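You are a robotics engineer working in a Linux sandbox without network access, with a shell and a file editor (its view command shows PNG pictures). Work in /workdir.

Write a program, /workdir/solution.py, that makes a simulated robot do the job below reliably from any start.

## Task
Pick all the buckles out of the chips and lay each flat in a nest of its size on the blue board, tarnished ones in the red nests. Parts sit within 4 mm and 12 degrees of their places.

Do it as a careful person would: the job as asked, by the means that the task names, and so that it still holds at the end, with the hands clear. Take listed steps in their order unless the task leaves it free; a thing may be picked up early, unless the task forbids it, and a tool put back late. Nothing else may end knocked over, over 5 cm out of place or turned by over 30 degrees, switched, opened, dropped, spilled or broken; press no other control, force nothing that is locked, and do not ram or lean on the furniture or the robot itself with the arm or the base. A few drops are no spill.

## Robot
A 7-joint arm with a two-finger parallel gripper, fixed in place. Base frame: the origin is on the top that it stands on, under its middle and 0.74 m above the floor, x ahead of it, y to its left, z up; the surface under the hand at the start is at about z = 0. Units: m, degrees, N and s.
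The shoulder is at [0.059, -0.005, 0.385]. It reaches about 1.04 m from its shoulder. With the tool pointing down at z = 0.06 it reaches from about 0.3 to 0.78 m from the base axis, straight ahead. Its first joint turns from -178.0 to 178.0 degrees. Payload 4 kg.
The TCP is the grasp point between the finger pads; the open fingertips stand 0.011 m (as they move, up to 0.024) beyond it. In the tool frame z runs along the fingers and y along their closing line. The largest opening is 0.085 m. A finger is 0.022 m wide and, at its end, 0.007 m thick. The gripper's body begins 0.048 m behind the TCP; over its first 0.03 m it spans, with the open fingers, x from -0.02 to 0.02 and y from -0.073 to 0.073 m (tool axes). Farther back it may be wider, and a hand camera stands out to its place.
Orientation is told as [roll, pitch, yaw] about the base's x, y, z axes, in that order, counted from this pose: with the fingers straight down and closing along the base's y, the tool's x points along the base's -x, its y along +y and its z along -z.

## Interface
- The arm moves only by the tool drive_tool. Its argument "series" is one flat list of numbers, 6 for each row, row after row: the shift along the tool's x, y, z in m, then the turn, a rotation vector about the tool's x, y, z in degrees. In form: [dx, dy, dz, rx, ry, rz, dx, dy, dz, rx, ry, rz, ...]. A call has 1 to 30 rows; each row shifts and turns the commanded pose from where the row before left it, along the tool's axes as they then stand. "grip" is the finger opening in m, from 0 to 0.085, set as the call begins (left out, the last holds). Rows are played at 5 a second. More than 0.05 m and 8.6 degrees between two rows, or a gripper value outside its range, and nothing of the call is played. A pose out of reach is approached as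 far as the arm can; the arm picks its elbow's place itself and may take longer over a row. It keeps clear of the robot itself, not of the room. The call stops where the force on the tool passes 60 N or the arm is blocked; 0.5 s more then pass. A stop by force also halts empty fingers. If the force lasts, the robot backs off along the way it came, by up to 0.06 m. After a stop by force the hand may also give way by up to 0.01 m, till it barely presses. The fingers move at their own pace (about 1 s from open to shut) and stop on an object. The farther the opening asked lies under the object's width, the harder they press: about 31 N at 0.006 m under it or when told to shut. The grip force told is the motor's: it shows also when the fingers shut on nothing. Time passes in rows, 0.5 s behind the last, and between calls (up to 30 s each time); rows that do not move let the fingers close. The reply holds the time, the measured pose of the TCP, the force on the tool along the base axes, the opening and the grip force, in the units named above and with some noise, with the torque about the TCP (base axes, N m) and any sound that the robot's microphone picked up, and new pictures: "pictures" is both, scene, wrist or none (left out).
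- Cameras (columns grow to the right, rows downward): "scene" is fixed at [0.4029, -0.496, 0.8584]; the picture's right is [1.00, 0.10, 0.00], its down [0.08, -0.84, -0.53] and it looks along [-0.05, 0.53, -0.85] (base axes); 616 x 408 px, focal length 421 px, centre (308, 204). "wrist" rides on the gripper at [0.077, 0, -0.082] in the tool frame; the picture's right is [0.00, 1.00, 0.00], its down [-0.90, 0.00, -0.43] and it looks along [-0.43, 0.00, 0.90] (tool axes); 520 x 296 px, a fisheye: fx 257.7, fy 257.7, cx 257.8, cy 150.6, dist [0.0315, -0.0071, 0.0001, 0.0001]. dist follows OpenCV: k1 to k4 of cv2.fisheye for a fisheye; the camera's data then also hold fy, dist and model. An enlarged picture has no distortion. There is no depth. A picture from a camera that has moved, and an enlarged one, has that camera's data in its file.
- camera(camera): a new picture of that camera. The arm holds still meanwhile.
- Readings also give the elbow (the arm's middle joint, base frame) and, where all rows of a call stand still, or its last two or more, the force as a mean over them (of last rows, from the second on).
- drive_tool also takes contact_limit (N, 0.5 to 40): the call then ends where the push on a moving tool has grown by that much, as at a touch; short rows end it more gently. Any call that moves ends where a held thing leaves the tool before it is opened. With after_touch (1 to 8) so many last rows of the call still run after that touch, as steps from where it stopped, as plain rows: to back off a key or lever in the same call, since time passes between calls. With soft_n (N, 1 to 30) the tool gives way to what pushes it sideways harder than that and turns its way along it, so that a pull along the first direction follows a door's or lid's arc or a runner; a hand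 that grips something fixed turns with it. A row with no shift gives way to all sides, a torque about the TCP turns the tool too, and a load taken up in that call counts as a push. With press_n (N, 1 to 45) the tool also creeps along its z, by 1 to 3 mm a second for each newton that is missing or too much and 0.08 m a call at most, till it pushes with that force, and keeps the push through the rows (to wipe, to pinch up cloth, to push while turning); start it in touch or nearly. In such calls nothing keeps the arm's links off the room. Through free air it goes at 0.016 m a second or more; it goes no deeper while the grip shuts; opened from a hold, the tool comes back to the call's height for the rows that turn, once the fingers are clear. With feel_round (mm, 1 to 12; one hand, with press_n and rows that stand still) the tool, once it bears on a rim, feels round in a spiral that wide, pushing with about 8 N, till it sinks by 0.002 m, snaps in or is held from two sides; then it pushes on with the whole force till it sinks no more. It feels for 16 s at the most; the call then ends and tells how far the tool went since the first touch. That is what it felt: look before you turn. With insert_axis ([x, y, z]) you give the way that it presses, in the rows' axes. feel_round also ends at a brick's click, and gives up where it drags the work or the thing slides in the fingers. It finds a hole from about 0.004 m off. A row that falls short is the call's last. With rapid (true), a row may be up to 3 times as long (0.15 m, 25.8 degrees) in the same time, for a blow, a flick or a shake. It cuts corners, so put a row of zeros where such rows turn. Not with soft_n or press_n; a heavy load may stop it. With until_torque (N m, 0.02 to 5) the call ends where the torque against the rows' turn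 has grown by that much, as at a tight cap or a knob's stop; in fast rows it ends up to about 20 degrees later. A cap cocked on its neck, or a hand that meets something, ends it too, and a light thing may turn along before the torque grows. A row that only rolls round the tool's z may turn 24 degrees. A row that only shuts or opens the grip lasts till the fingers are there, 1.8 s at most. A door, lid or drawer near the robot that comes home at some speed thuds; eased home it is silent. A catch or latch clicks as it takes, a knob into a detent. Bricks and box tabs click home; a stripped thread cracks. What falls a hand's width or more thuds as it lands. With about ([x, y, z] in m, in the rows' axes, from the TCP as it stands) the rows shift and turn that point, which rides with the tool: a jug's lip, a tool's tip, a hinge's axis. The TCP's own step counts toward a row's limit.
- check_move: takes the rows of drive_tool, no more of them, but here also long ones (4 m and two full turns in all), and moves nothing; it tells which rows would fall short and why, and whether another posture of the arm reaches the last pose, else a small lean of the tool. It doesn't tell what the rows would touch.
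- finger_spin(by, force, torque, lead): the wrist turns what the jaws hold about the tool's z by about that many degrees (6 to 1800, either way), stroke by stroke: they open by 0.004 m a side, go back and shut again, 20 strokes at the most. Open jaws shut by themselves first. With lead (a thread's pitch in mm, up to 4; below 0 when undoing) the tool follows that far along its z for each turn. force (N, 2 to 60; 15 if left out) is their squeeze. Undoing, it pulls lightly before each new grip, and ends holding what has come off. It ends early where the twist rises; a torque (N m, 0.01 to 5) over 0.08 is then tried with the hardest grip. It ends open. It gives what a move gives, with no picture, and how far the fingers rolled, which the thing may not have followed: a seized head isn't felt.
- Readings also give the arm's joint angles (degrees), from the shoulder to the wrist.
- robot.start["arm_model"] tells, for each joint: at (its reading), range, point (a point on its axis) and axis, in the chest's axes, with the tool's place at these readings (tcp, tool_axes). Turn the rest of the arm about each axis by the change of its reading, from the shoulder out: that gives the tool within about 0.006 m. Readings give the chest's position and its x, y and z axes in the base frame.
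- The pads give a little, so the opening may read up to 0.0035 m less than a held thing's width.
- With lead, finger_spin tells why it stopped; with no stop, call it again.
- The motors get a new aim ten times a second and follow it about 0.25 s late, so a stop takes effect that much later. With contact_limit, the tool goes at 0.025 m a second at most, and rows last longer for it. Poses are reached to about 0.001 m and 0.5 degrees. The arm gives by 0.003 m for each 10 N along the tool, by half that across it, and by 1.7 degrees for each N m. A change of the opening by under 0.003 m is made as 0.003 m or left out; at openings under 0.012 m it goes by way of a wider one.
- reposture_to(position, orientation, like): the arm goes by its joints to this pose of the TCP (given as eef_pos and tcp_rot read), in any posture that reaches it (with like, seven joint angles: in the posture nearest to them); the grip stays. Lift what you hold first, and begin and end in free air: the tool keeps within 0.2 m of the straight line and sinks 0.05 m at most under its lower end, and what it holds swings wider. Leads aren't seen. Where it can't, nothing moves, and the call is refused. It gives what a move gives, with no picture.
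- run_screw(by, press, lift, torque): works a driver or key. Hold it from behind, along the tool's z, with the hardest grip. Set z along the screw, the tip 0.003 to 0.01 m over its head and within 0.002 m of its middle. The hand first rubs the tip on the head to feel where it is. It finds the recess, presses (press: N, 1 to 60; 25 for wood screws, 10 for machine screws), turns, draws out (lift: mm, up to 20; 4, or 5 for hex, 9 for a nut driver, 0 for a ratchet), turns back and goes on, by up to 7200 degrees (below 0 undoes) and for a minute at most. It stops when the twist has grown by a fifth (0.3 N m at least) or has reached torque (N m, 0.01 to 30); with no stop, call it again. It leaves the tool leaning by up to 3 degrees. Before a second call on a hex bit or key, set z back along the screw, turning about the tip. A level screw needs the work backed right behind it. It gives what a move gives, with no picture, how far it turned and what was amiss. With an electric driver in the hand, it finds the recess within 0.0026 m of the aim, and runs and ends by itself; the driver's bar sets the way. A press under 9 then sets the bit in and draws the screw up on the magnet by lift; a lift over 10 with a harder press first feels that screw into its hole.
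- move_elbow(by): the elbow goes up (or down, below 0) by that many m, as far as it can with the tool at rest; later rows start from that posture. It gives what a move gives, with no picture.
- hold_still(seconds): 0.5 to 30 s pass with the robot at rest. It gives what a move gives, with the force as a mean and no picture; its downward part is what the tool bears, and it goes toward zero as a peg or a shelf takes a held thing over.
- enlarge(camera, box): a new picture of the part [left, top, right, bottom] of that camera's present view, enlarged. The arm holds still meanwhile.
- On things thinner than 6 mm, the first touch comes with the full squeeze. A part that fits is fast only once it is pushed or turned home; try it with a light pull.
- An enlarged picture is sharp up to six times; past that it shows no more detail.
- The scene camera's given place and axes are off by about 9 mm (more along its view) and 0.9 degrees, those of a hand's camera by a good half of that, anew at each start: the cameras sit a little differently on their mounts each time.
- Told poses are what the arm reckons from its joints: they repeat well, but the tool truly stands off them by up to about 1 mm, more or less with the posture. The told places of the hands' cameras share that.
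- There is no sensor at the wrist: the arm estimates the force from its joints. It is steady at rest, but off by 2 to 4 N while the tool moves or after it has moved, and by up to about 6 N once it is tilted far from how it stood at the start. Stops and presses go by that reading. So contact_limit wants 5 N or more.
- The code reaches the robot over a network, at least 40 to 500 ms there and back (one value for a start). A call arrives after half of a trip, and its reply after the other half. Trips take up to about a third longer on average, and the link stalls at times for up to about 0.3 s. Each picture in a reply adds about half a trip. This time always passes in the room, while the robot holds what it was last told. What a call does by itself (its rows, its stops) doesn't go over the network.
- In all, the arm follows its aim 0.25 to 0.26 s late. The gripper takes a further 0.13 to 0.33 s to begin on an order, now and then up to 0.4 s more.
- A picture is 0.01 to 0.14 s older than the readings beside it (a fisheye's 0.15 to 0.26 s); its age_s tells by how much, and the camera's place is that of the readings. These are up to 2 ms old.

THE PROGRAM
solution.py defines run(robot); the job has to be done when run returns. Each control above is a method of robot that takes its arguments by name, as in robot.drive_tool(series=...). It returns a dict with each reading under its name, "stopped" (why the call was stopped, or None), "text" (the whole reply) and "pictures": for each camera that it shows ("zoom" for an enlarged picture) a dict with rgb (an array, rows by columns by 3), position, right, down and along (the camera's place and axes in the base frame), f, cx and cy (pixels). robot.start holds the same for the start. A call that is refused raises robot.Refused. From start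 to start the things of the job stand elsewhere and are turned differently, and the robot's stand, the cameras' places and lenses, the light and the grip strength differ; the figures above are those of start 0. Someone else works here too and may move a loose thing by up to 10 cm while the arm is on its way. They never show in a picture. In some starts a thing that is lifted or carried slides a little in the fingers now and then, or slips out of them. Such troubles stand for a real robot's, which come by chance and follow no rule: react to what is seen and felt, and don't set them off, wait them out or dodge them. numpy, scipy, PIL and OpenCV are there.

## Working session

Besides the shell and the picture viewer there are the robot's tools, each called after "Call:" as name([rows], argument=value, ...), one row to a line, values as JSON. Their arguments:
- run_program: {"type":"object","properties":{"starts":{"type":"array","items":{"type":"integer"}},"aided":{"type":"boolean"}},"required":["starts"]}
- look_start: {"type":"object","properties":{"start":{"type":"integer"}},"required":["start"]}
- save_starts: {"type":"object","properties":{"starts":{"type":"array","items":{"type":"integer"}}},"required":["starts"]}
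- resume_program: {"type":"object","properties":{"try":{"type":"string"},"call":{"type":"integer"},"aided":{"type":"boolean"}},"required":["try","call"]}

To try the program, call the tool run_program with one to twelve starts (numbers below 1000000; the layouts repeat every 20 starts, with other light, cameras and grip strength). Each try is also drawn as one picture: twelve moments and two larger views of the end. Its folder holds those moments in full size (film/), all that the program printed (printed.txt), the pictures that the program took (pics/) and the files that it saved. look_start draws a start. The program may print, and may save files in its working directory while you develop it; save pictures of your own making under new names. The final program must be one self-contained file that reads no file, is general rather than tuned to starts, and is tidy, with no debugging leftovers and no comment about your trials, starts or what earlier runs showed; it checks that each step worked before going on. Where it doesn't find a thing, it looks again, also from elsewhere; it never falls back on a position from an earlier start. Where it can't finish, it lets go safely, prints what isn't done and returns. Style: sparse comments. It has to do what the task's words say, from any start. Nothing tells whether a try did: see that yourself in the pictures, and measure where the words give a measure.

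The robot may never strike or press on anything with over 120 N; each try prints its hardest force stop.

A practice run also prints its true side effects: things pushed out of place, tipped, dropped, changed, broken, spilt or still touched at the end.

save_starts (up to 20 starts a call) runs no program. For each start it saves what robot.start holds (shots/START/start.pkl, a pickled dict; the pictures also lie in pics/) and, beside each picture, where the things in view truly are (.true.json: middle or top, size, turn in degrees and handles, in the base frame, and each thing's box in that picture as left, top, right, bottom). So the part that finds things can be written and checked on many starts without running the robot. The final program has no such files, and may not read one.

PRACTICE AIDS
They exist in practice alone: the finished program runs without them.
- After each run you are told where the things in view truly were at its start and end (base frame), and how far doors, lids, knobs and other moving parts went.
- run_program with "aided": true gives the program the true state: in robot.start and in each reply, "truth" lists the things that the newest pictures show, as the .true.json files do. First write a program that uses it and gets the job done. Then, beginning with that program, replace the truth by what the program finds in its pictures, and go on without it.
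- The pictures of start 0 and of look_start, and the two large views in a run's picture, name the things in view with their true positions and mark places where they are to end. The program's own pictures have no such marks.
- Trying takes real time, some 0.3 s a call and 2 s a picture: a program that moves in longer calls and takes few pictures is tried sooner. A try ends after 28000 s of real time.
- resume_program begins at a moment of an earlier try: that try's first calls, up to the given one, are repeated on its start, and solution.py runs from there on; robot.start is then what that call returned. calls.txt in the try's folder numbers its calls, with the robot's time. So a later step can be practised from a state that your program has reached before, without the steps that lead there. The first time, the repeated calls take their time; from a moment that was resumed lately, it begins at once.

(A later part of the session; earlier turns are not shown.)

```bash
cd /workdir && cat src/a_geometry.py src/b_robot.py src/c_view.py
```

```text
"""Picks the buckles out of the chips and lays each in a nest of its size on the blue board."""
import copy
import itertools

import cv2
import numpy as np
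from scipy import fft
from scipy.optimize import least_squares
from scipy.spatial.transform import Rotation

MM = 0.001
UP = np.array([0.0, 0.0, 1.0])
DOWN = np.diag([-1.0, 1.0, -1.0])


# ---------------------------------------------------------------- geometry

def turn(vector):
    return cv2.Rodrigues(np.asarray(vector, float))[0]


def turn_vector(R):
    return Rotation.from_matrix(R).as_rotvec()


def about(axis, degrees):
    return turn(np.eye(3)['xyz'.index(axis)] * np.radians(degrees))


def unit(v):
    return v / (np.linalg.norm(v, axis=-1, keepdims=True) + 1e-12)


def bearing(v):
    return np.degrees(np.arctan2(v[1], v[0]))


def wrap(degrees):
    return (degrees + 180) % 360 - 180


def apart(a, b):
    return np.hypot(a[0] - b[0], a[1] - b[1])


def swing(a, b):
    """The rotation vector of the shortest turn from direction a to direction b."""
    axis = np.cross(a, b)
    return unit(axis) * np.arctan2(np.linalg.norm(axis), a @ b)


def aimed(heading, lean=0.0):
    """Tool axes with the camera looking along the heading and the wrist leaning that way."""
    return about('z', heading) @ DOWN @ about('y', lean)


class Pose:
    def __init__(self, p=(0, 0, 0), R=np.eye(3)):
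        self.p, self.R = np.array(p, float), R

    def __matmul__(self, other):
        return Pose(self(other.p), self.R @ other.R)

    def __call__(self, points):
        return np.asarray(points) @ self.R.T + self.p

    def local(self, points):
        return (np.asarray(points) - self.p) @ self.R

    def inverse(self):
        return Pose(-self.p @ self.R, self.R.T)

    def shifted(self, by):
        return Pose(self.p + by, self.R)

    def at_height(self, z):
        return Pose((self.p[0], self.p[1], z), self.R)

    def nudged(self, by):
        return self @ Pose(by[:3], turn(by[3:6]))

    @property
    def yaw(self):
        return bearing((turn(swing(self.R[:, 2], UP)) @ self.R)[:, 0])

    @property
    def tilt(self):
        return np.degrees(np.arccos(np.clip(self.R[2, 2], -1, 1)))


def box(xs, ys, zs):
    return np.sort([xs, ys, zs], axis=1).T


def box_gap(points, corners):
    d = np.maximum(corners[0] - points, points - corners[1])
    return np.linalg.norm(np.maximum(d, 0), axis=-1) + np.minimum(d.max(-1), 0)


def box_points(corners, step):
    axes = [np.linspace(a, b, 2 + int((b - a) / step)) for a, b in corners.T]
    grid = np.stack(np.meshgrid(*axes), -1).reshape(-1, 3)
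    return grid[box_gap(grid, corners) > -1e-9]


def hidden(eye, points, boxes):
    """Which of the points lie behind one of the boxes."""
    slope = 1 / (eye - points + 1e-12)
    result = np.zeros(len(points), bool)
    for low, high in boxes:
        a, b = (low + 0.15 * MM - points) * slope, (high - 0.15 * MM - points) * slope
        enter, leave = np.minimum(a, b).max(1), np.maximum(a, b).min(1)
        result |= (leave > enter) & (leave > 0) & (enter < 1)
    return result


def rounded(half_width, y0, y1, r0, r1, step):
    """Points round a rounded rectangle, with their outward normals."""
    corners = [(half_width - r1, y1 - r1, r1), (r1 - half_width, y1 - r1, r1),
               (r0 - half_width, y0 + r0, r0), (half_width - r0, y0 + r0, r0)]
    points, normals = [], []
    for i, (x, y, r) in enumerate(corners):
        count = max(1, round(r * np.pi / 2 / step))
        for angle in (i + (np.arange(count) + 0.5) / count) * np.pi / 2:
            normals.append(np.array([np.cos(angle), np.sin(angle)]))
            points.append((x, y) + r * normals[-1])
        normal = np.array([np.cos((i + 1) * np.pi / 2), np.sin((i + 1) * np.pi / 2)])
        x2, y2, r2 = corners[(i + 1) % 4]
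        a, b = (x, y) + r * normal, (x2, y2) + r2 * normal
        count = round(np.linalg.norm(b - a) / step)
        for share in (np.arange(count) + 0.5) / max(count, 1):
            normals.append(normal)
            points.append(a + share * (b - a))
    return np.array(points), np.array(normals)


# ---------------------------------------------------------------- the robot's own shape

SHOULDER = np.array([0.06, 0.0, 0.385])
UPPER_ARM, FOREARM, WRIST_TO_TCP = 0.421, 0.314, 0.31
BASE_PLATE = box((-0.08, 0.12), (-0.13, 0.22), (0.0685, 0.10))
BASE_POSTS = [((0.0, 0.0), 0.115, 0.0, 0.07), ((0.06, 0.0), 0.06, 0.1, 0.45),
              ((-0.058, 0.175), 0.034, 0.1, 1.2), ((-0.058, 0.175), 0.045, 0.1, 0.108)]
CAMERA = Pose((0.0768, 0.0, -0.0814), about('y', -25.5) @ about('z', 90))
WIDE_OPEN = 0.085
PAD = 0.011


def fingertip(opening):
    """How far the fingertips stand beyond the TCP."""
    return 0.011 + 0.05715 * (np.sqrt(1 - (opening / 0.1143 - 0.0924) ** 2) - 0.759)


def hand_boxes(opening):
    tip, inner, links = fingertip(opening), opening / 2, 0.052 + opening / 4
    boxes = [box((-PAD, PAD), (s * inner, s * (inner + 0.0075)), (tip - 0.038, tip)) for s in (-1, 1)]
    boxes += [box((-0.0135, 0.0135), (s * inner, s * (inner + 0.02)), (-0.04, tip - 0.036)) for s in (-1, 1)]
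    return boxes + [box((-0.0175, 0.0175), (-links, links), (-0.057, -0.036)),
                    box((-0.0195, 0.0195), (-links, links), (-0.10, -0.057)),
                    box((-0.035, 0.035), (-0.035, 0.035), (-0.16, -0.10)),
                    box((0.058, 0.096), (-0.016, 0.016), (-0.10, -0.066)),
                    box((0.03, 0.08), (-0.05, 0.05), (-0.165, -0.14)),
                    box((-0.052, -0.033), (-0.017, 0.017), (-0.117, -0.08))]


class Hand:
    """The hand and wrist as points with radii, in the tool frame."""
    shapes = {}

    def __init__(self, opening):
        boxes = hand_boxes(opening)
        self.fingers = np.vstack([box_points(b, 0.004) for b in boxes[:2]])
        ends = np.vstack([box_points(b, 1.5 * MM) for b in boxes[:2]])
        self.tips = ends[ends[:, 2] > fingertip(opening) - 0.013]
        self.soles = ends[ends[:, 2] > fingertip(opening) - 1e-6][::3]
        body = np.vstack([box_points(b, 0.008) for b in boxes[2:]])
        wrist = [(0, 0, z) for z in np.arange(-0.19, -0.33, -0.02)]
        self.body = np.vstack([body, wrist])
        self.radii = np.r_[np.zeros(len(body)), np.full(len(wrist), 0.048)]

    @classmethod
    def at(cls, opening):
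        key = round(opening / MM)
        if key not in cls.shapes:
            cls.shapes[key] = cls(key * MM)
        return cls.shapes[key]


def wrist_of(tool):
    return tool.p - WRIST_TO_TCP * tool.R[:, 2]


def within_reach(tool):
    arm = wrist_of(tool) - SHOULDER
    span = np.linalg.norm(arm)
    if not 0.256 < span < 0.715 or np.hypot(*arm[:2]) < 0.17:
        return False
    along = (UPPER_ARM ** 2 - FOREARM ** 2 + span ** 2) / (2 * span)
    elbow = unit(arm) * along + unit(UP - unit(arm) * unit(arm)[2]) * np.sqrt(UPPER_ARM ** 2 - along ** 2)
    return unit(arm - elbow) @ tool.R[:, 2] > np.cos(np.radians(108))


def base_gap(points):
    gap = box_gap(points, BASE_PLATE)
    for centre, radius, bottom, top in BASE_POSTS:
        beside = np.linalg.norm(points[:, :2] - centre, axis=1) - radius
        gap = np.minimum(gap, np.maximum.reduce([beside, bottom - points[:, 2], points[:, 2] - top]))
    return gap


def lean_and_heading(R):
    lean = swing(-UP, R[:, 2])
    return lean, bearing(-(turn(-lean) @ R)[:, 0])


def azimuth(tool):
    return bearing(wrist_of(tool) - SHOULDER)


def winding(tool):
    """The hand's heading against the arm's; the last joint ends where it passes 0 or 360."""
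    return (lean_and_heading(tool.R)[1] - azimuth(tool)) % 360


def between(a, b, step, degrees, twist=None):
    """Evenly spaced poses from a to b, the heading changing by twist on the way."""
    (lean_a, heading_a), (lean_b, heading_b) = lean_and_heading(a.R), lean_and_heading(b.R)
    if twist is None:
        twist = wrap(heading_b - heading_a)
    angle = np.hypot(twist, np.degrees(np.linalg.norm(lean_b - lean_a))) * 1.05
    count = max(1, int(np.ceil(max(np.linalg.norm(b.p - a.p) / step, angle / degrees))))
    return [Pose(a.p + s * (b.p - a.p), turn(lean_a + s * (lean_b - lean_a)) @ aimed(heading_a + s * twist))
            for s in np.arange(1, count + 1) / count]


def rows_along(start, path):
    steps = [a.inverse() @ b for a, b in zip([start] + path, path)]
    return [[float(x) for x in np.r_[s.p, np.degrees(turn_vector(s.R))]] for s in steps]


# ---------------------------------------------------------------- pictures

class View:
    """A picture with its camera; mount corrects the camera's told pose and gains its colour cast."""

    def __init__(self, picture, tool=None, opening=WIDE_OPEN, mount=np.zeros(6), gains=np.ones(3)):
        axes = np.array([picture['right'], picture['down'], picture['along']], float).T
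        u, _, vt = np.linalg.svd(axes)
        self.told = Pose(picture['position'], u @ vt)
        self.rgb = (picture['rgb'] * gains).astype(np.float32)
        self.f, self.centre = picture['f'], np.array([picture['cx'], picture['cy']])
        self.dist = picture['dist'] if picture.get('model') == 'fisheye' else None
        self.size = np.array(self.rgb.shape[1::-1])
        self.tool, self.opening, self.mount = tool, opening, mount
        self.cache = {}

    @property
    def pose(self):
        return self.told.nudged(self.mount)

    def project(self, points, pose=None):
        q = (pose or self.pose).local(points)
        if self.dist is None:
            return self.centre + self.f * q[..., :2] / np.maximum(q[..., 2:], 1e-4)
        r = np.linalg.norm(q[..., :2], axis=-1, keepdims=True) + 1e-12
        angle = np.arctan2(r, q[..., 2:])
        bent = angle * np.polyval([*self.dist[::-1], 1], angle ** 2)
        return self.centre + self.f * q[..., :2] * bent / r

    def inside(self, pixels, margin=2):
        return ((pixels > margin) & (pixels < self.size - 1 - margin)).all(-1)

    def shows(self, points):
        """Which points are in the picture and not behind the hand or the base plate."""
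        eye = self.pose.p
        seen = self.inside(self.project(points)) & ~hidden(eye, points, [BASE_PLATE])
        if self.tool is not None:
            grown = [b + [[-MM], [MM]] for b in hand_boxes(self.opening)[:6]]
            seen &= ~hidden(self.tool.local(eye), self.tool.local(points), grown)
        return seen

    def sample(self, image, pixels):
        pixels = np.asarray(pixels, np.float32)
        if pixels.size == 0:
            return np.zeros(pixels.shape[:-1] + image.shape[2:])
        if pixels.ndim == 2:
            return self.sample(image, pixels[None])[0]
        return cv2.remap(image, pixels[..., 0], pixels[..., 1], cv2.INTER_LINEAR, borderMode=cv2.BORDER_REPLICATE)

    def colour(self, name):
        if 'blue' not in self.cache:
            smooth = cv2.GaussianBlur(self.rgb / 255, (0, 0), 0.8)
            hue, saturation, value = cv2.split(cv2.cvtColor(smooth, cv2.COLOR_RGB2HSV))
            for key, middle, spread, least in COLOURS:
                mask = (np.abs(wrap(hue - middle)) < spread) & (saturation > least) & (value > 0.07)
                self.cache[key] = mask.astype(np.float32)
            self.cache['chip'] = np.maximum(self.cache['pink'], self.cache['teal'])
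            self.cache['board'] = np.maximum(self.cache['blue'], self.cache['red'])
            red, green, blue = cv2.split(np.log(smooth + 0.05))
            self.cache['redness'] = np.log((smooth[..., 0] + 0.1) / (smooth[..., 1] + 0.1))
            self.cache['tarnish'] = np.minimum((red - blue) / 2, green - blue)
        return self.cache[name]

    @property
    def gradients(self):
        """The structure tensor of the logarithmic colours."""
        if 'gradients' not in self.cache:
            image = cv2.GaussianBlur(np.log(self.rgb + 20), (0, 0), 0.9)
            gy, gx = np.gradient(image, axis=(0, 1))
            self.cache['gradients'] = np.dstack([(gx * gx).mean(2), (gx * gy).mean(2), (gy * gy).mean(2)])
        return self.cache['gradients']

    def edge_strength(self, pixels, normals):
        xx, xy, yy = np.moveaxis(self.sample(self.gradients, pixels), -1, 0)
        nx, ny = normals[..., 0], normals[..., 1]
        across = np.maximum(xx * nx * nx + 2 * xy * nx * ny + yy * ny * ny, 0)
        return np.maximum(np.sqrt(across) - np.sqrt(np.maximum(xx + yy - across, 0)), 0)

    def outline(self, points, tangents, pose=None):
        pixels = self.project(points, pose)
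        along = unit(self.project(points + 1e-4 * tangents, pose) - pixels)
        return pixels, along[:, ::-1] * (1, -1)


COLOURS = [('blue', 225, 22, 0.25), ('red', 5, 15, 0.45), ('pink', 346, 11, 0.36), ('teal', 168, 24, 0.40)]


def fit_edges(model, start, spread, reaches, contrast):
    """Moves the parameters until the model's edges lie on the pictures' edges.

    model(x) gives (view, camera pose, points, tangents) for each picture; spread is how far
    each parameter is expected to be from start, and reaches how many metres to search."""
    x = np.array(start, float)
    spread = np.asarray(spread, float)
    for reach in reaches:
        now = model(x)
        tried = [model(x + d) for d in np.diag(spread * 1e-3)]
        slopes, offsets, likelihoods, widths = [], [], [], []
        for i, (view, camera, points, tangents) in enumerate(now):
            if len(points) == 0:
                continue
            pixels, normals = view.outline(points, tangents, camera)
            width = max(0.7, reach * view.f / np.linalg.norm(points.mean(0) - camera.p) / 2)
            steps = np.linspace(-2.5 * width, 2.5 * width, 41)
            profile = view.edge_strength(pixels[:, None] + steps[:, None] * normals[:, None], normals[:, None])
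            profile = cv2.GaussianBlur(profile.astype(np.float32), (5, 1), 0.25 / (steps[1] - steps[0]) + 0.3)
            before, middle, after = profile[:, :-2], profile[:, 1:-1], profile[:, 2:]
            peak = (middle > before) & (middle >= after) & view.inside(pixels)[:, None]
            shift = np.clip((after - before) / (4 * middle - 2 * before - 2 * after + 1e-9), -0.5, 0.5)
            offsets.append(steps[1:-1] + shift * (steps[1] - steps[0]))
            likelihoods.append(peak * middle ** 2 / (middle ** 2 + contrast ** 2) * (1 + np.minimum(middle / contrast, 4)) / 3)
            slopes.append(np.stack([((view.project(t[i][2], t[i][1]) - pixels) * normals).sum(1) for t in tried], 1) * 1e3)
            widths.append(np.full(len(points), width))
        if not slopes:
            break
        J, offset, likelihood = np.vstack(slopes), np.vstack(offsets), np.vstack(likelihoods)
        width, step = np.concatenate(widths), np.zeros(len(x))
        for _ in range(4):
            weight = likelihood * np.exp(-0.5 * ((offset - (J @ step)[:, None]) / width[:, None]) ** 2)
            weight /= (weight.sum(1, keepdims=True) + 0.15) * (2 * width[:, None]) ** 2
            normal = J.T @ (J * weight.sum(1, keepdims=True)) + np.eye(len(x))
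            step = np.linalg.solve(normal, J.T @ (weight * offset).sum(1) - (x - start) / spread)
        x += step * spread
    return x


def edge_support(view, points, tangents, contrast):
    """For each point, from 0 to 1, how clearly an edge of its direction runs through it."""
    pixels, normals = view.outline(points, tangents)
    strength = view.edge_strength(pixels, normals)
    return strength ** 2 / (strength ** 2 + contrast ** 2)


def best_outline(poses, points, inward, views):
    """The pose at which a grey or white thing's outline parts it best from the green table."""
    total = np.zeros(len(poses))
    for view in views:
        seen = view.shows(poses[len(poses) // 2](points))
        for side in (1, -1):
            places = np.stack([pose(points[seen] + side * inward[seen]) for pose in poses])
            total += side * np.clip(view.sample(view.colour('redness'), view.project(places)), -0.2, 0.02).sum(1)
    return poses[int(total.argmax())]


def floor_grid(centre, half, step, z):
    xs = np.arange(-half, half + step / 2, step)
    x, y = np.meshgrid(xs + centre[0], xs + centre[1])
    return np.dstack([x, y, np.full_like(x, z)])


def colour_map(views, name, grid):
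    """On a grid of places, the share of the pictures that show that colour there, and where any shows them."""
    total, count = np.zeros(grid.shape[:2], np.float32), np.zeros(grid.shape[:2], np.float32)
    for view in views:
        seen = view.shows(grid.reshape(-1, 3)).reshape(grid.shape[:2])
        total += seen * view.sample(view.colour(name), view.project(grid))
        count += seen
    return total / np.maximum(count, 1), count > 0


def best_placement(grid, maps, pattern, half):
    """The level pose at which pattern(x, y), one weight for each map, agrees best with the maps."""
    step = grid[0, 1, 0] - grid[0, 0, 0]
    cells = int(half / step)
    patch = floor_grid((0, 0), cells * step, step, 0)
    stack = cv2.copyMakeBorder(np.dstack(maps).astype(np.float32), *[cells] * 4, cv2.BORDER_CONSTANT)
    best = (-np.inf, None)
    for yaw in range(0, 360, 3):
        local = patch @ about('z', yaw)
        template = np.dstack(pattern(local[..., 0], local[..., 1])).astype(np.float32)
        _, score, _, (column, row) = cv2.minMaxLoc(cv2.matchTemplate(stack, template, cv2.TM_CCORR))
        score /= np.maximum(template, 0).sum()
        if score > best[0]:
            best = (score, Pose(grid[row, column] * (1, 1, 0), about('z', yaw)))
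    return best
```

```bash
cd /workdir && cat src/d_kit.py
```

```text
# ---------------------------------------------------------------- board and tray

SIZES = {'small': np.array([28.0, 33.0, 4.0]) * MM, 'medium': np.array([35.0, 41.3, 5.0]) * MM,
         'large': np.array([45.0, 53.1, 6.0]) * MM}
BOARD_HALF = np.array([0.1495, 0.129])
BOARD_TOP, SEAT, REST, WALL_TOP = 0.0114, 0.0163, 0.018, 0.0242
NEST_PITCH = 0.0722
NEST_ROWS = [('small', -0.09395), ('small', -0.04197), ('medium', 0.01615), ('large', 0.0865)]
RELIEF_CELLS = 1240
BOARD_CONTRAST = 0.02
TRAY_HALF, TRAY_RIM, TRAY_FLOOR, CHIP_TOP = np.array([0.1825, 0.139]), 0.036, 0.002, 0.018


class Nest:
    def __init__(self, size, x, y, red):
        self.size, self.red = size, red
        self.place = np.array([x, y, 0.0])
        self.seat = Pose(self.place + (REST + SIZES[size][2] / 2) * UP)
        self.kind = 'tarnished' if red else size
        self.buckle, self.tries, self.grips = None, 0, None
        width, length, _ = SIZES[size] / 2
        outer, end, gap, pad = width + 4.37 * MM, length + 4.45 * MM, 0.55 * length, width - 3.25 * MM
        self.half = np.array([outer, end])
        top, stub, wall, bevel = 2.15 * MM, 3.76 * MM, 3.47 * MM, WALL_TOP - 3.3 * MM
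        self.boxes = [box((-pad, pad), (-length, length), (0, SEAT))]
        lines = []
        for s in (-1, 1):
            self.boxes += [box((-outer, outer), (s * end, s * (end - top)), (0, WALL_TOP)),
                           box((-outer, outer), (s * end, s * (end - wall)), (0, bevel))]
            for y, z, half in ((end, WALL_TOP, outer), (end - top, WALL_TOP, pad), (end, BOARD_TOP, outer),
                               (end - wall, SEAT, pad)):
                lines.append(((-0.9 * half, s * y, z), (0.9 * half, s * y, z), 8))
            lines.append(((s * pad, -gap, SEAT), (s * pad, gap, SEAT), 8))
            for t in (-1, 1):
                self.boxes += [box((t * outer, t * (outer - top)), (s * gap, s * end), (0, WALL_TOP)),
                               box((t * outer, t * (outer - stub)), (s * gap, s * end), (0, bevel))]
                for x, z in ((outer, WALL_TOP), (outer - top, WALL_TOP), (outer - stub, BOARD_TOP), (outer, BOARD_TOP)):
                    lines.append(((t * x, s * (gap + MM), z), (t * x, s * (end - 4.5 * MM), z), 4))
                lines.append(((t * (outer - 0.6 * MM), s * gap, WALL_TOP), (t * (outer - 1.4 * MM), s * gap, WALL_TOP), 2))
        self.boxes = [b + self.place for b in self.boxes]
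        self.points = np.vstack([np.linspace(a, b, n) for a, b, n in lines]) + self.place
        self.tangents = np.vstack([[unit(np.subtract(b, a))] * n for a, b, n in lines])


class Board:
    """The board's x runs along its rows of nests, its y from the small nests to the large."""

    def __init__(self, pose):
        self.pose = pose
        self.nests = [Nest(size, (column - 1.5) * NEST_PITCH, y, row == 0 and column >= 2)
                      for row, (size, y) in enumerate(NEST_ROWS) for column in range(4)]
        self.relief = np.zeros((RELIEF_CELLS, RELIEF_CELLS), np.float32)
        for corners in [np.array([(*-BOARD_HALF, 0), (*BOARD_HALF, BOARD_TOP)])] + [b for n in self.nests for b in n.boxes]:
            (x0, y0), (x1, y1) = self.cells(corners + [[-0.4 * MM], [0.4 * MM]])
            self.relief[x0:x1 + 1, y0:y1 + 1] = np.maximum(self.relief[x0:x1 + 1, y0:y1 + 1], corners[1, 2])

    @staticmethod
    def cells(local):
        return np.clip(local[:, :2] / (0.25 * MM) + RELIEF_CELLS / 2, 0, RELIEF_CELLS - 1).astype(int)

    def height(self, points):
        return self.relief[tuple(self.cells(self.pose.local(points)).T)]

    @classmethod
    def find(cls, views):
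        grid = floor_grid((0.2, 0), 0.7, 0.005, SEAT)
        blue, seen = colour_map(views, 'blue', grid)
        red = colour_map(views, 'red', grid)[0]
        red_nests = [n for n in cls(Pose()).nests if n.red]

        def pattern(x, y):
            beyond = np.maximum(abs(x) - BOARD_HALF[0], abs(y) - BOARD_HALF[1])
            nests = sum((abs(x - n.place[0]) < n.half[0]) & (abs(y - n.place[1]) < n.half[1]) for n in red_nests)
            return (beyond < 0) * (1.0 - nests) - 2.0 * ((beyond > 0) & (beyond < 0.02)), 8.0 * nests

        score, pose = best_placement(grid, [(blue - 0.3) * seen / 0.7, red], pattern, 0.23)
        note('board', round(score, 2), pose.p.round(3), round(pose.yaw))  # DEV
        return cls(pose) if score > 0.3 else None

    def edges(self, view, nests, pose=None):
        """The points and tangents of those nests that the picture shows, in the board's frame."""
        pose = pose or self.pose
        eye, points, tangents = pose.local(view.pose.p), [], []
        for nest in nests:
            near = [n for n in self.nests if apart(n.place, nest.place) < 0.071]
            seen = ~hidden(eye, nest.points, [b for n in near for b in n.boxes])
            points.append(nest.points[seen])
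            tangents.append(nest.tangents[seen])
        points, tangents = np.vstack(points), np.vstack(tangents)
        plain = cv2.erode(view.colour('board'), np.ones((5, 5)))
        seen = view.shows(pose(points)) & (view.sample(plain, view.project(pose(points))) > 0.9)
        return points[seen], tangents[seen]

    def align(self, view, nests, reach):
        """The shift along the board that lays these nests best on the picture's edges, or None."""
        points, tangents = self.edges(view, nests)
        if len(points) < 40:
            return None
        shifts = floor_grid((0, 0), reach, max(reach / 35, 0.25 * MM), 0).reshape(-1, 3)
        _, normals = view.outline(self.pose(points), tangents @ self.pose.R.T)
        strength = view.edge_strength(view.project(self.pose(points + shifts[:, None])), normals)
        return shifts[(strength ** 2 / (strength ** 2 + BOARD_CONTRAST ** 2)).mean(1).argmax()]

    def refine(self, view, nests, pose, spread, reaches):
        points, tangents = self.edges(view, nests, pose)
        camera = view.pose

        def model(x):
            moved = pose.nudged(x)
            return [(view, camera, moved(points), tangents @ moved.R.T)]

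        return pose.nudged(fit_edges(model, np.zeros(6), spread, reaches, BOARD_CONTRAST))

    def seen_in(self, view, point):
        """The board's pose as this picture shows it near the point."""
        nests = [n for n in self.nests if apart(self.pose(n.place), point) < 0.1]
        return self.refine(view, nests, self.pose, [0.7 * MM, 0.7 * MM, 0.4 * MM, 1e-4, 1e-4, 0.002],
                           np.array([0.8, 0.6, 0.5]) * MM)

    def sighting(self, view, reach):
        """Points of the board and where the picture shows them, or None."""
        shifts = [(nest.place + SEAT * UP, self.align(view, [nest], reach)) for nest in self.nests]
        shifts = [(place, shift) for place, shift in shifts if shift is not None]
        if len(shifts) < 4:
            return None
        places, shifts = map(np.array, zip(*shifts))
        pixels = view.project(self.pose(places + shifts))
        spread = np.array([0.02, 0.02, 0.01, 0.01, 0.01, 0.04])
        fit = least_squares(lambda x: np.r_[(view.project(self.pose.nudged(x)(places)) - pixels).ravel(), x / spread],
                            np.r_[np.median(shifts, axis=0), 0, 0, 0], x_scale=spread, loss='soft_l1')
        pose = self.refine(view, self.nests, self.pose.nudged(fit.x), spread, np.array([1.5, 1, 1, 0.7, 0.7]) * MM)
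        points, tangents = self.edges(view, self.nests, pose)
        support = edge_support(view, pose(points), tangents @ pose.R.T, BOARD_CONTRAST).mean()
        note('  board view', len(places), len(points), support.round(2), pose.p.round(4), round(pose.yaw, 2), round(pose.tilt, 2))  # DEV
        return (view, points[::5], view.project(pose(points[::5]))) if support > 0.45 else None

    def calibrate(self, views, mount):
        """Fits the board's pose and the camera's mount to pictures from several sides."""
        for reach in (0.024, 0.005):
            sightings = [s for s in (self.sighting(view, reach) for view in views) if s]
            if len(sightings) < 3:
                return False

            def misses(x):
                pose = self.pose.nudged([x[6], x[7], 0, 0, 0, x[8]])
                return [(view.project(pose(points), view.told.nudged(x)) - pixels) / view.f
                        * np.linalg.norm(pose(points.mean(0)) - view.told.p) for view, points, pixels in sightings]

            def residuals(x):
                return np.concatenate([np.r_[m.mean(0) / (0.5 * MM), (m - m.mean(0)).ravel() / (0.1 * MM * len(m) ** 0.5)]
                                       for m in misses(x)] + [x[:3] / 0.004, x[3:6] / 0.006])

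            x = least_squares(residuals, np.r_[mount, 0, 0, 0], x_scale=0.01).x
            worst = max(np.linalg.norm(m, axis=1).mean() for m in misses(x))
            note('calibrated', (x[:3] / MM).round(2), np.degrees(x[3:6]).round(2), 'miss', [(np.linalg.norm(m, axis=1).mean() / MM).round(2) for m in misses(x)])  # DEV
            mount[:] = x[:6]
            self.pose = self.pose.nudged([x[6], x[7], 0, 0, 0, x[8]])
        note('board at', self.pose.p.round(4), round(self.pose.yaw, 2))  # DEV
        return worst < 1.5 * MM


class Tray:
    """The tray's x runs along its length, its y away from the robot."""

    def __init__(self, pose):
        self.pose = pose if pose.R[:, 1] @ pose.p > 0 else pose @ Pose(R=about('z', 180))

    @classmethod
    def find(cls, views):
        grid = floor_grid((0.3, 0), 0.65, 0.004, 0.01)
        speckle, count = 0, 0
        for view in views:
            redness, seen = colour_map([view], 'redness', grid)
            ripple = redness - cv2.GaussianBlur(redness, (0, 0), 2)
            seen = cv2.erode(seen.astype(np.uint8), np.ones((5, 5)))
            speckle += np.minimum(cv2.GaussianBlur(abs(ripple), (0, 0), 2) / 0.06, 1) * seen
            count += seen

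        def pattern(x, y):
            beyond = np.maximum(abs(x) - TRAY_HALF[0], abs(y) - TRAY_HALF[1])
            return [1.0 * (beyond < -0.01) - 1.0 * ((beyond > 0) & (beyond < 0.03))]

        score, pose = best_placement(grid, [(speckle - 0.3 * count) / np.maximum(count, 1) / 0.7], pattern, 0.28)
        note('tray', round(score, 2), pose.p.round(3), round(pose.yaw))  # DEV
        return cls(pose) if score > 0.3 else None

    def align(self, views, steps):
        points, normals = rounded(TRAY_HALF[0], -TRAY_HALF[1], TRAY_HALF[1], 0.012, 0.012, 0.01)
        points, normals = np.c_[points, np.full(len(points), TRAY_RIM)], np.c_[normals, np.zeros(len(points))]
        for step in steps:
            tries = [self.pose.nudged(np.array([x, y, 0, 0, 0, 4 * yaw]) * step)
                     for x, y, yaw in itertools.product(range(-3, 4), range(-3, 4), range(-2, 3))]
            self.pose = best_outline(tries, points, -step * normals, views)
        note('tray aligned', self.pose.p.round(4), round(self.pose.yaw, 1))  # DEV

    def gains(self, views):
        """The factors on red, green and blue that make the tray's floor grey."""
        floor = self.pose(floor_grid((0, 0), 0.11, 0.002, 0.005).reshape(-1, 3))
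        colours = np.vstack([view.sample(view.rgb, view.project(floor[view.shows(floor)])) for view in views])
        high, low = colours.max(1), colours.min(1)
        grey = colours[(low > 0.75 * high) & (low > 40) & (high < 235)]
        return np.median(grey.mean(1, keepdims=True) / grey, axis=0) if len(grey) > 100 else np.ones(3)

    def holds(self, point, margin=0.0):
        return (np.abs(self.pose.local(point)[..., :2]) < TRAY_HALF - margin).all(-1)


class Sheet:
    """The leaning card behind the board; its frame lies at the middle of its lower edge, z up its face."""

    def __init__(self, board):
        self.foot = board.pose @ Pose((0.14, 0.168, 0))
        self.half = 0.33

    @property
    def pose(self):
        return self.foot @ Pose(R=about('x', -21))

    def align(self, views):
        self.half = 0.212
        lean = about('x', -21)
        lower = [((x, 0, 0), (0, 0, 1)) for x in np.linspace(-0.2, 0.2, 40)]
        sides = [((s * self.half, 0, z), (-s, 0, 0)) for s in (-1, 1) for z in np.linspace(0.01, 0.16, 20)]
        points, inward = (np.array(part) @ lean.T for part in zip(*lower, *sides))
        for step, count in ((0.005, 22), (0.002, 5)):
            tries = [self.foot.nudged(np.array([x, y, 0, 0, 0, 5 * yaw]) * step)
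                     for x, y, yaw in itertools.product(range(-count, count + 1), range(-5, 6), range(-3, 4))]
            self.foot = best_outline(tries, points, 0.004 * inward, views)

    def gap(self, points):
        x, y, z = self.pose.local(points).T
        outside = np.array([abs(x) - self.half, -y, z - 0.305])
        return np.linalg.norm(np.maximum(outside, 0), axis=0) + np.minimum(outside.max(0), 0)


class Room:
    """What is known of the things that the hand has to keep clear of."""

    def __init__(self):
        self.board = self.tray = self.sheet = None

    def ground(self, points):
        """The height of the table, tray or board under the points."""
        tray = np.where(self.tray.holds(points, 0.011), TRAY_FLOOR, TRAY_RIM * self.tray.holds(points, -0.002))
        return np.maximum(tray, self.board.height(points))

    def rise(self, points):
        """How far the points have to rise to be above the ground."""
        return (self.ground(points) - points[:, 2]).max()

    def gap(self, points):
        gap = np.minimum(base_gap(points), points[:, 2])
        if self.tray:
            beyond = (np.abs(self.tray.pose.local(points)[:, :2]) - TRAY_HALF).max(1)
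            gap = np.minimum.reduce([gap, np.maximum(np.abs(beyond + 0.004) - 0.004, points[:, 2] - TRAY_RIM),
                                     np.maximum(beyond, points[:, 2] - CHIP_TOP - 0.008)])
        if self.board:
            local = self.board.pose.local(points)
            gap = np.minimum.reduce([gap, box_gap(local, box((-0.14, 0.14), (-0.12, 0.12), (0, WALL_TOP))),
                                     box_gap(local, np.array([(*-BOARD_HALF, 0), (*BOARD_HALF, BOARD_TOP)])),
                                     self.sheet.gap(points), 0.355 - local[:, 1], local[:, 0] + 0.35])
        return gap

    def body_gap(self, tool, opening):
        """The room round all of the hand but the fingers, which only have to keep off the robot."""
        hand = Hand.at(opening)
        return min((self.gap(tool(hand.body)) - hand.radii).min(), base_gap(tool(hand.fingers)).min())

    def clearance(self, tool, opening, load=np.zeros((0, 3))):
        return min(self.body_gap(tool, opening), self.gap(tool(np.vstack([Hand.at(opening).fingers, load]))).min())

    def admits(self, tool, *openings):
        return within_reach(tool) and all(self.body_gap(tool, opening) > 2.2 * MM for opening in openings)
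```

```bash
cd /workdir && cat src/e_buckle.py src/f_arm.py
```

```text
# ---------------------------------------------------------------- buckles

# Outline and slots of the large buckle in mm: half width, ends along y, corner radii. The tab is at +y.
CONTOURS = [(22.3, -26.5, 26.5, 8.1, 13.7), (15.2, 6.1, 11.15, 2.2, 2.2),
            (16.3, -4.3, 1.1, 2.2, 2.2), (16.2, -21.3, -9.3, 3.2, 3.2)]
METAL_CONTRAST = 0.035
MAP_STEP = 0.7 * MM
FLIPPED = Pose(R=about('y', 180))


class Shape:
    """The edges of a buckle, which is a slightly arched plate."""

    def __init__(self, size):
        loops = [rounded(*contour, 1.8) for contour in CONTOURS]
        flat = np.vstack([points for points, _ in loops])
        normals = np.vstack([n * (1 if i == 0 else -1) for i, (_, n) in enumerate(loops)])
        along = flat[:, 1] / 26.5
        self.scale = SIZES[size][0] / 45
        self.upper = np.c_[flat, 2.4 - 2.0 * along ** 2 - 0.63 * along ** 4] * self.scale
        self.lower = self.upper - 2.7 * self.scale * UP
        self.normals = np.c_[normals, np.zeros(len(flat))]
        self.tangents = np.cross(UP, self.normals)
        self.outer = np.arange(len(flat)) < len(loops[0][0])
        self.metal = self.upper - 1.6 * self.scale * self.normals
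        self.rim = np.vstack([self.upper[self.outer], self.lower[self.outer]])


SHAPES = {size: Shape(size) for size in SIZES}


class Buckle:
    def __init__(self, size, pose):
        self.size, self.pose, self.shape = size, pose, SHAPES[size]
        self.score, self.covered, self.tarnish = 0.0, 0.0, 0.0
        self.tries, self.misses = 0, 0
        self.clean = False  # known to be face up and free of chips

    def exposed(self, view):
        """Which edge points the picture could show, and which of them are not under a chip."""
        metal = self.pose(self.shape.metal)
        shown = view.shows(metal) & view.shows(self.pose(self.shape.upper))
        return shown, shown & (view.sample(view.colour('chip'), view.project(metal)) < 0.5)

    def faces(self, view):
        shape = self.shape
        return (shape.upper, shape.lower) if self.pose.local(view.pose.p)[2] > 0 else (shape.lower, shape.upper)

    def edges(self, view):
        near, far = self.faces(view)
        free = self.exposed(view)[1]
        wall = free & ((unit(self.pose.local(view.pose.p) - far) * self.shape.normals).sum(1) > 0.25)
        return np.vstack([near[free], far[wall]]), np.vstack([self.shape.tangents[free], self.shape.tangents[wall]])

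    def fit(self, views, reaches, shift=0.003, depth=0.003, tilt=0.2):
        edges = [(view, view.pose, *self.edges(view)) for view in views]

        def moved(x):
            return Pose(self.pose.p + x[:3], turn(x[3:]) @ self.pose.R)

        def model(x):
            pose = moved(x)
            return [(view, camera, pose(points), tangents @ pose.R.T) for view, camera, points, tangents in edges]

        self.pose = moved(fit_edges(model, np.zeros(6), [shift, shift, depth, tilt, tilt, 0.15],
                                    np.array(reaches) * MM, METAL_CONTRAST))
        return self.judge(views)

    def judge(self, views):
        """Scores the pose from below 0 to about 1 by the edges that the pictures show at it."""
        scores, covered, tarnish = [], [], []
        for view in views:
            shown, free = self.exposed(view)
            tangents = self.shape.tangents[free] @ self.pose.R.T
            near, far = (edge_support(view, self.pose(face[free]), tangents, METAL_CONTRAST) for face in self.faces(view))
            wall = (unit(self.pose.local(view.pose.p)) * self.shape.normals[free]).sum(1) > 0
            support = np.where(wall, np.maximum(near, (near + 2 * far) / 3), near)
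            scores.append((1.4 * (support - 0.3).sum() - 0.08 * (shown & ~free).sum()) / max(shown.sum(), 0.7 * len(shown)))
            covered.append(1 - free.sum() / max(shown.sum(), 1))
            tarnish.append(view.sample(view.colour('tarnish'), view.project(self.pose(self.shape.metal[free]))).mean()
                         if free.any() else 0)
        self.score, self.covered, self.tarnish = np.mean(scores), np.mean(covered), np.mean(tarnish)
        return self

    def at(self, pose):
        moved = copy.copy(self)
        moved.pose = pose
        return moved

    def refit(self, views, **spread):
        return self.at(self.pose).fit(views, (1.5, 1.0, 0.8), **spread).fit(views, (0.6, 0.5, 0.4), **spread)

    @property
    def face_up(self):
        return self.pose.R[2, 2] > 0

    @property
    def frame(self):
        """The pose with z on the side that is up."""
        return self.pose if self.face_up else self.pose @ FLIPPED

    @property
    def kind(self):
        return 'tarnished' if self.size == 'small' and self.tarnish > 0.055 else self.size

    def __repr__(self):  # DEV
        return f'<{self.kind} {(self.pose.p / MM).round(1)} yaw {self.pose.yaw:.1f} tilt {self.pose.tilt:.1f} s {self.score:.2f} c {self.covered:.2f} b {self.tarnish:.2f}>'  # DEV


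def direction_field(view, grid):
    """The picture's edges on the grid, as strength times the cosine and sine of twice their direction."""
    pixels = view.project(grid)
    blur = max(0.5, 0.35 * np.linalg.norm(pixels[1, 0] - pixels[0, 0]))
    image = view.sample(cv2.GaussianBlur(np.log(view.rgb + 20), (0, 0), blur), pixels)
    gy, gx = np.gradient(image, axis=(0, 1))
    field = np.dstack([(gx * gx - gy * gy).mean(2), 2 * (gx * gy).mean(2)])
    energy = (gx * gx + gy * gy).mean(2)
    field /= (energy + 0.15 * cv2.GaussianBlur(energy, (0, 0), 2) + 0.05 ** 2)[..., None]
    coloured = np.maximum(view.colour('chip'), view.colour('board'))
    open_to_view = view.shows(grid.reshape(-1, 3)).reshape(grid.shape[:2])
    return field * (open_to_view * (1 - cv2.erode(view.sample(coloured, pixels), np.ones((3, 3)))))[..., None]


def templates(size, slanted):
    """Maps from a buckle's plane to the grid, for all turns and, if slanted, foreshortenings."""
    squeezes = [(1, 0)] + [(0.87, a) for a in range(0, 180, 45)] * slanted + [(0.74, a) for a in range(0, 180, 30)] * slanted
    for (factor, direction), yaw in itertools.product(squeezes, range(0, 360, 6 if size == 'small' else 5)):
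        along = about('z', direction)[:2, 0]
        yield (np.eye(2) - (1 - factor) * np.outer(along, along)) @ about('z', yaw)[:2, :2]


def poses_for(shape, mapping, centre, eye):
    """The level pose for a plain turn, else the two tilted ones that look like the mapping from the eye."""
    u, factors, vt = np.linalg.svd(mapping)
    level = np.eye(3)
    level[:2, :2] = u @ vt
    if factors[1] > 0.99:
        return [Pose(centre - shape.scale * UP, level)]
    sight, axis = unit(eye - centre), np.r_[u[:, 0], 0]
    facing = turn(swing(UP, sight))
    slant = np.arccos(np.clip(factors[1] * np.sqrt(1 - (sight[:2] @ u[:, 1]) ** 2), 0, 1))
    return [Pose(centre - shape.scale * UP, facing @ turn(axis * s * slant) @ level) for s in (-1, 1)]


def search(view, centre, half, sizes, slanted=('small',), places=12, choices=2):
    """The buckles that the picture shows round the centre, the clearest first."""
    grid = floor_grid(centre, half + 0.036, MAP_STEP, centre[2])
    count, side = len(grid), fft.next_fast_len(len(grid), True)
    spectrum = fft.rfft2(cv2.GaussianBlur(direction_field(view, grid), (0, 0), 0.7).astype(np.float32).transpose(2, 0, 1), (side, side))
    margin = int(0.036 / MAP_STEP)
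    inner = (slice(margin, count - margin),) * 2
    proposals = []
    for size in sizes:
        shape, mappings = SHAPES[size], list(templates(size, size in slanted))
        best, which = np.full((2, count - 2 * margin, count - 2 * margin), -1.0), np.zeros((2, *grid[inner].shape[:2]), int)
        for index, mapping in enumerate(mappings):
            tangents = unit(shape.tangents[:, :2] @ mapping.T)
            column, row = np.round(-shape.upper[:, :2] @ mapping.T / MAP_STEP).astype(int).T
            stamp = np.zeros((2, side, side), np.float32)
            stamp[:, row, column] = tangents[:, 1] ** 2 - tangents[:, 0] ** 2, -2 * tangents[:, 0] * tangents[:, 1]
            score = fft.irfft2((spectrum * fft.rfft2(stamp)).sum(0), (side, side))[inner] / len(tangents)
            layer = int(np.linalg.det(mapping) < 0.99)
            which[layer][score > best[layer]] = index
            np.maximum(best[layer], score, out=best[layer])
        for scores, indices in zip(best, which):
            for row, column in zip(*np.nonzero((scores == cv2.dilate(scores, np.ones((5, 5)))) & (scores > 0.09))):
                proposals.append((scores[row, column] * (shape.scale / MM) ** 0.5, size,
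                                  mappings[indices[row, column]], grid[inner][row, column]))
    proposals.sort(key=lambda proposal: -proposal[0])
    found, tried = [], []
    for _, size, mapping, place in proposals:
        if len(tried) >= places * choices:
            break
        if (sum(apart(place, other) < 0.012 for other in tried) >= choices
                or any(b.score > 0.55 and apart(place, b.pose.p) < 0.6 * SIZES[b.size][1] for b in found)):
            continue
        tried.append(place)
        for pose in poses_for(SHAPES[size], mapping, place, view.pose.p):
            found.append(Buckle(size, pose).fit([view], (1.3, 1.0, 0.8), depth=0.002))
            found[-1].fit([view], (0.7, 0.5), depth=0.002)
    return distinct(found)


def find_held(view, expected):
    """The buckle in the fingers, which may have slid and swung between the pads."""
    points, tangents = (part[::2] for part in (expected.shape.upper, expected.shape.tangents))
    shifts = np.array([(x, 0, z) for x in range(-8, 9) for z in range(-6, 9, 2)]) * MM @ view.tool.R.T
    seen = expected.exposed(view)[0][::2]
    proposals = []
    for pitch in range(-35, 36, 7):
        pose = Pose(expected.pose.p, turn(view.tool.R[:, 1] * np.radians(pitch)) @ expected.pose.R)
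        _, normals = view.outline(pose(points[seen]), tangents[seen] @ pose.R.T)
        strength = view.edge_strength(view.project(pose(points[seen]) + shifts[:, None]), normals)
        support = (strength ** 2 / (strength ** 2 + METAL_CONTRAST ** 2)).sum(1)
        proposals += [(support[i], pose.shifted(shifts[i])) for i in np.argsort(support)[-2:]]
    poses = [expected.pose] + [pose for _, pose in sorted(proposals, key=lambda proposal: -proposal[0])[:4]]
    return max((expected.at(pose).refit([view], depth=0.002) for pose in poses), key=lambda buckle: buckle.score)


def stray_chips(view, centre, half, buckles=()):
    """Chips on the table round the centre, as poses with x along their length."""
    grid = floor_grid(centre, half, MM, 0.004)
    pixels, points = view.project(grid), grid.reshape(-1, 3)
    redness, seen = view.sample(view.colour('redness'), pixels), view.shows(points).reshape(grid.shape[:2])
    odd = ~seen | (redness > np.median(redness) + 0.065) | (redness < np.median(redness) - 0.16)
    for buckle in buckles:
        outline = cv2.convexHull(view.project(buckle.pose(1.12 * buckle.shape.rim)).astype(np.int32))
        odd &= view.sample(cv2.fillConvexPoly(np.zeros(view.rgb.shape[:2], np.float32), outline, 1), pixels) < 0.5
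    odd = cv2.morphologyEx(odd.astype(np.uint8), cv2.MORPH_OPEN, np.ones((3, 3)))
    odd |= view.sample(view.colour('chip'), pixels) > 0.5
    count, labels = cv2.connectedComponents(np.pad(odd, 1, constant_values=1))
    chips = []
    for label in range(2, count):
        blob = grid[labels[1:-1, 1:-1] == label]
        if 25 < len(blob) and np.ptp(blob, axis=0).max() < 0.04:
            axes = np.linalg.eigh(np.cov(blob[:, :2].T))[1]
            chips.append(Pose(blob.mean(0), about('z', bearing(axes[:, 1]))))
    return chips


def distinct(buckles):
    kept = []
    for buckle in sorted(buckles, key=lambda b: -b.score):
        if all(apart(buckle.pose.p, k.pose.p) > 0.35 * (SIZES[k.size][0] + SIZES[buckle.size][0]) for k in kept):
            kept.append(buckle)
    return kept


# ---------------------------------------------------------------- moving and looking

class Setback(Exception):
    """A step did not work; the job can go on from a new look."""


class Arm:
    def __init__(self, robot, room):
        self.robot, self.room = robot, room
        self.reply = robot.start
        self.mount, self.gains = np.zeros(6), np.ones(3)
        self.held, self.held_width = None, 0.0
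        self.way_back = []
        self.wound = 180 + self.reply['joint angles'][6]
        self.track_winding()

    @property
    def pose(self):
        R = Rotation.from_euler('xyz', self.reply['tcp_rot'], degrees=True).as_matrix()
        return Pose(self.reply['eef_pos'], R @ DOWN)

    @property
    def tip(self):
        return self.pose((0, 0, fingertip(self.opening)))

    @property
    def opening(self):
        return float(np.clip(self.reply['width'], 0, WIDE_OPEN))

    @property
    def lost(self):
        return self.held is not None and self.opening < self.held_width - 3.5 * MM

    def track_winding(self, path=()):
        for pose in [*path, self.pose]:
            self.wound += wrap(winding(pose) - self.wound)

    def follow(self, path, rest=0, grip=None, **options):
        """Drives through the poses; returns why it stopped short, if it did."""
        if grip is not None:
            options['grip'] = float(np.clip(grip, 0, WIDE_OPEN))
        rows = rows_along(self.pose, path) + [[0.0] * 6] * rest
        for i in range(0, len(rows), 30):
            try:
                self.reply = self.robot.drive_tool(series=sum(rows[i:i + 30], []), **options)
            except self.robot.Refused as refusal:
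                raise Setback(refusal)
            options.pop('grip', None)
            done = path[i:i + 30]
            stopped = self.reply['stopped'] or ('the buckle has slipped out' if self.lost else None)
            if stopped and done:
                misses = [np.linalg.norm(p.p - self.pose.p) + 0.1 * np.linalg.norm(p.R - self.pose.R) for p in done]
                done = done[:int(np.argmin(misses))]
            self.track_winding(done)
            note('    at', self.pose.p.round(4), self.reply['tcp_rot'], 'h', round(self.wound), 'q', np.round(self.reply['joint angles']).astype(int), 'F', self.reply['force'], 'w', self.reply['width'], self.reply['grip_force'], (stopped or '')[:90])  # DEV
            if stopped:
                return stopped
        return None

    def move(self, goal, step=0.03, **options):
        return self.follow(between(self.pose, goal, step, 6), **options)

    def move_through(self, stops, step=0.012, **options):
        return self.follow([p for a, b in zip([self.pose, *stops], stops) for p in between(a, b, step, 6)], **options)

    def back_out(self):
        """Leaves a narrow place by the way noted for it."""
        if self.way_back:
            self.insist(self.move_through(self.way_back))
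            self.way_back = []

    def settle(self, goal, step=0.01, tolerance=0.4 * MM, **options):
        for _ in range(3):
            miss = self.pose.inverse() @ goal
            if np.linalg.norm(miss.p) < tolerance and np.linalg.norm(turn_vector(miss.R)) < 0.006:
                break
            stopped = self.move(goal, step, rest=1, **options)
            if stopped:
                return stopped
        return None

    def grip(self, opening):
        return self.follow([], rest=2, grip=opening)

    def can_follow(self, path):
        """Asks the controller; long paths are thinned to the rows that it takes."""
        keep = np.unique(np.linspace(0, len(path) - 1, min(len(path), 30)).round().astype(int))
        try:
            reply = self.robot.check_move(series=sum(rows_along(self.pose, [path[i] for i in keep]), []))
        except self.robot.Refused:
            return False
        if reply.get('would fall short'): note('    check:', str(reply['would fall short'])[:160])  # DEV
        return not reply.get('would fall short')

    def routes(self, goal, opening):
        """Free ways to the goal, the short and unwound ones first."""
        start = self.pose
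        hubs = []
        if self.room.tray:
            low = max(min(start.p[2], goal.p[2]), 0.06)
            for x, y in ((-0.05, -0.02), (-0.17, 0.02), (-0.03, -0.17)):
                hubs += [self.room.tray.pose((x, y, z)) for z in (low, max(start.p[2], goal.p[2], 0.13))]
        hubs += [(start.p + goal.p) / 2 + 0.08 * UP, (0.45, 0, 0.33)]
        upright = [aimed(lean_and_heading(pose.R)[1]) for pose in (start, goal)]
        vias = [[]] + [[Pose(hub, R) for R in turns] for hub in hubs
                       for turns in ([start.R], [goal.R], [start.R, goal.R], upright, [start.R, *upright, goal.R])]
        load = self.held.pose(self.held.shape.rim[::4]) if self.held else np.zeros((0, 3))
        floor = min(0.012, *(self.room.clearance(pose, opening, load) for pose in (start, goal))) - MM
        options = []
        for via in vias:
            stops = [start, *via, goal]
            length = sum(np.linalg.norm(a.p - b.p) for a, b in zip(stops, stops[1:])) + 0.03 * len(via)
            for end in winding(goal) + np.array([-360, 0, 360]):
                if -25 < end < 400:
                    strain = max(0, 25 - end) * 8 + max(0, end - 365) * 5
                    options.append((length + (abs(end - self.wound) + strain) / 400, len(options), stops, end))
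        for _, _, stops, end in sorted(options):
            twists = [wrap(lean_and_heading(b.R)[1] - lean_and_heading(a.R)[1]) for a, b in zip(stops, stops[1:])]
            swept = sum(wrap(azimuth(b) - azimuth(a)) for a, b in zip(stops, stops[1:]))
            twists[int(np.argmax(np.abs(twists)))] += 360 * round((end - self.wound - sum(twists) + swept) / 360)
            path = [p for a, b, t in zip(stops, stops[1:], twists) for p in between(a, b, 0.035, 8, t)]
            if all(map(within_reach, path[1:-1])) and all(self.room.clearance(p, opening, load) > floor for p in path):
                yield path

    def route(self, goal, then=(), opening=None):
        """A way to the goal from which the arm can go on through the further poses, or None."""
        for path in itertools.islice(self.routes(goal, self.opening if opening is None else opening), 4):
            onward = [p for a, b in zip([goal, *then], then) for p in between(a, b, 0.03, 8)]
            if self.can_follow(path + onward):
                return path
        return None

    def travel(self, goal, then=(), grip=None):
        """Goes to the goal if there is a way."""
        path = self.route(goal, then, grip)
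        if path:
            self.insist(self.follow(path, rest=1, grip=grip))
        return bool(path)

    @staticmethod
    def insist(stopped):
        if stopped:
            raise Setback(stopped)

    def view_of(self, reply, name):
        self.shot = reply  # DEV
        return View(reply['pictures'][name], self.pose, self.opening, self.mount, self.gains)

    def wide_view(self):
        return self.view_of(self.robot.camera(camera='wrist'), 'wrist')

    def close_view(self, point, radius):
        """An enlarged wrist picture of a ball round the point."""
        lens = View(self.robot.start['pictures']['wrist'])
        camera = self.pose @ CAMERA
        half = int(np.clip(lens.f * np.arctan(radius / np.linalg.norm(point - camera.p)), 44, lens.size[1] // 2))
        x, y = np.clip(lens.project(point, camera), half, lens.size - half).astype(int).tolist()
        return self.view_of(self.robot.enlarge(camera='wrist', box=[x - half, y - half, x + half, y + half]), 'zoom')

    def viewpoints(self, point, distance, heading=None, slant=0.0):
        """Tool poses that show the point above the fingers; slant is the wished angle from straight down."""
        heading = lean_and_heading(self.pose.R)[1] if heading is None else heading
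        sight = CAMERA.R @ about('x', 10)[:, 2]
        options = sorted((abs(change) + 3 * abs(extra) + 200 * (scale - 1), change, extra, scale)
                         for change in range(-180, 180, 15) for extra in (0, -10, 10, 20, 30, 45, 60, -20, -30)
                         for scale in (1, 1.25, 1.6))
        for _, change, extra, scale in options:
            R = aimed(heading + change, 15.5 - slant - extra)
            tool = Pose(point - R @ (CAMERA.p + sight * distance * scale), R)
            if (within_reach(tool) and 10 < winding(tool) and self.room.clearance(tool, WIDE_OPEN) > 0.015
                    and not hidden(tool(CAMERA.p), point + 0.02 * np.r_[np.eye(3)[:2], -np.eye(3)[:2]], [BASE_PLATE]).any()):
                yield tool

    def face(self, point, distance, heading=None, slant=0.0):
        for tool in itertools.islice(self.viewpoints(point, distance, heading, slant), 0, 40, 4):
            path = self.route(tool, opening=WIDE_OPEN)
            if path and not self.follow(path, rest=2, grip=WIDE_OPEN):
                return
        raise Setback('no place to look from')

    def look_at(self, point, distance, radius, heading=None, slant=0.0):
        self.face(point, distance, heading, slant)
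        return self.close_view(point, radius)
```

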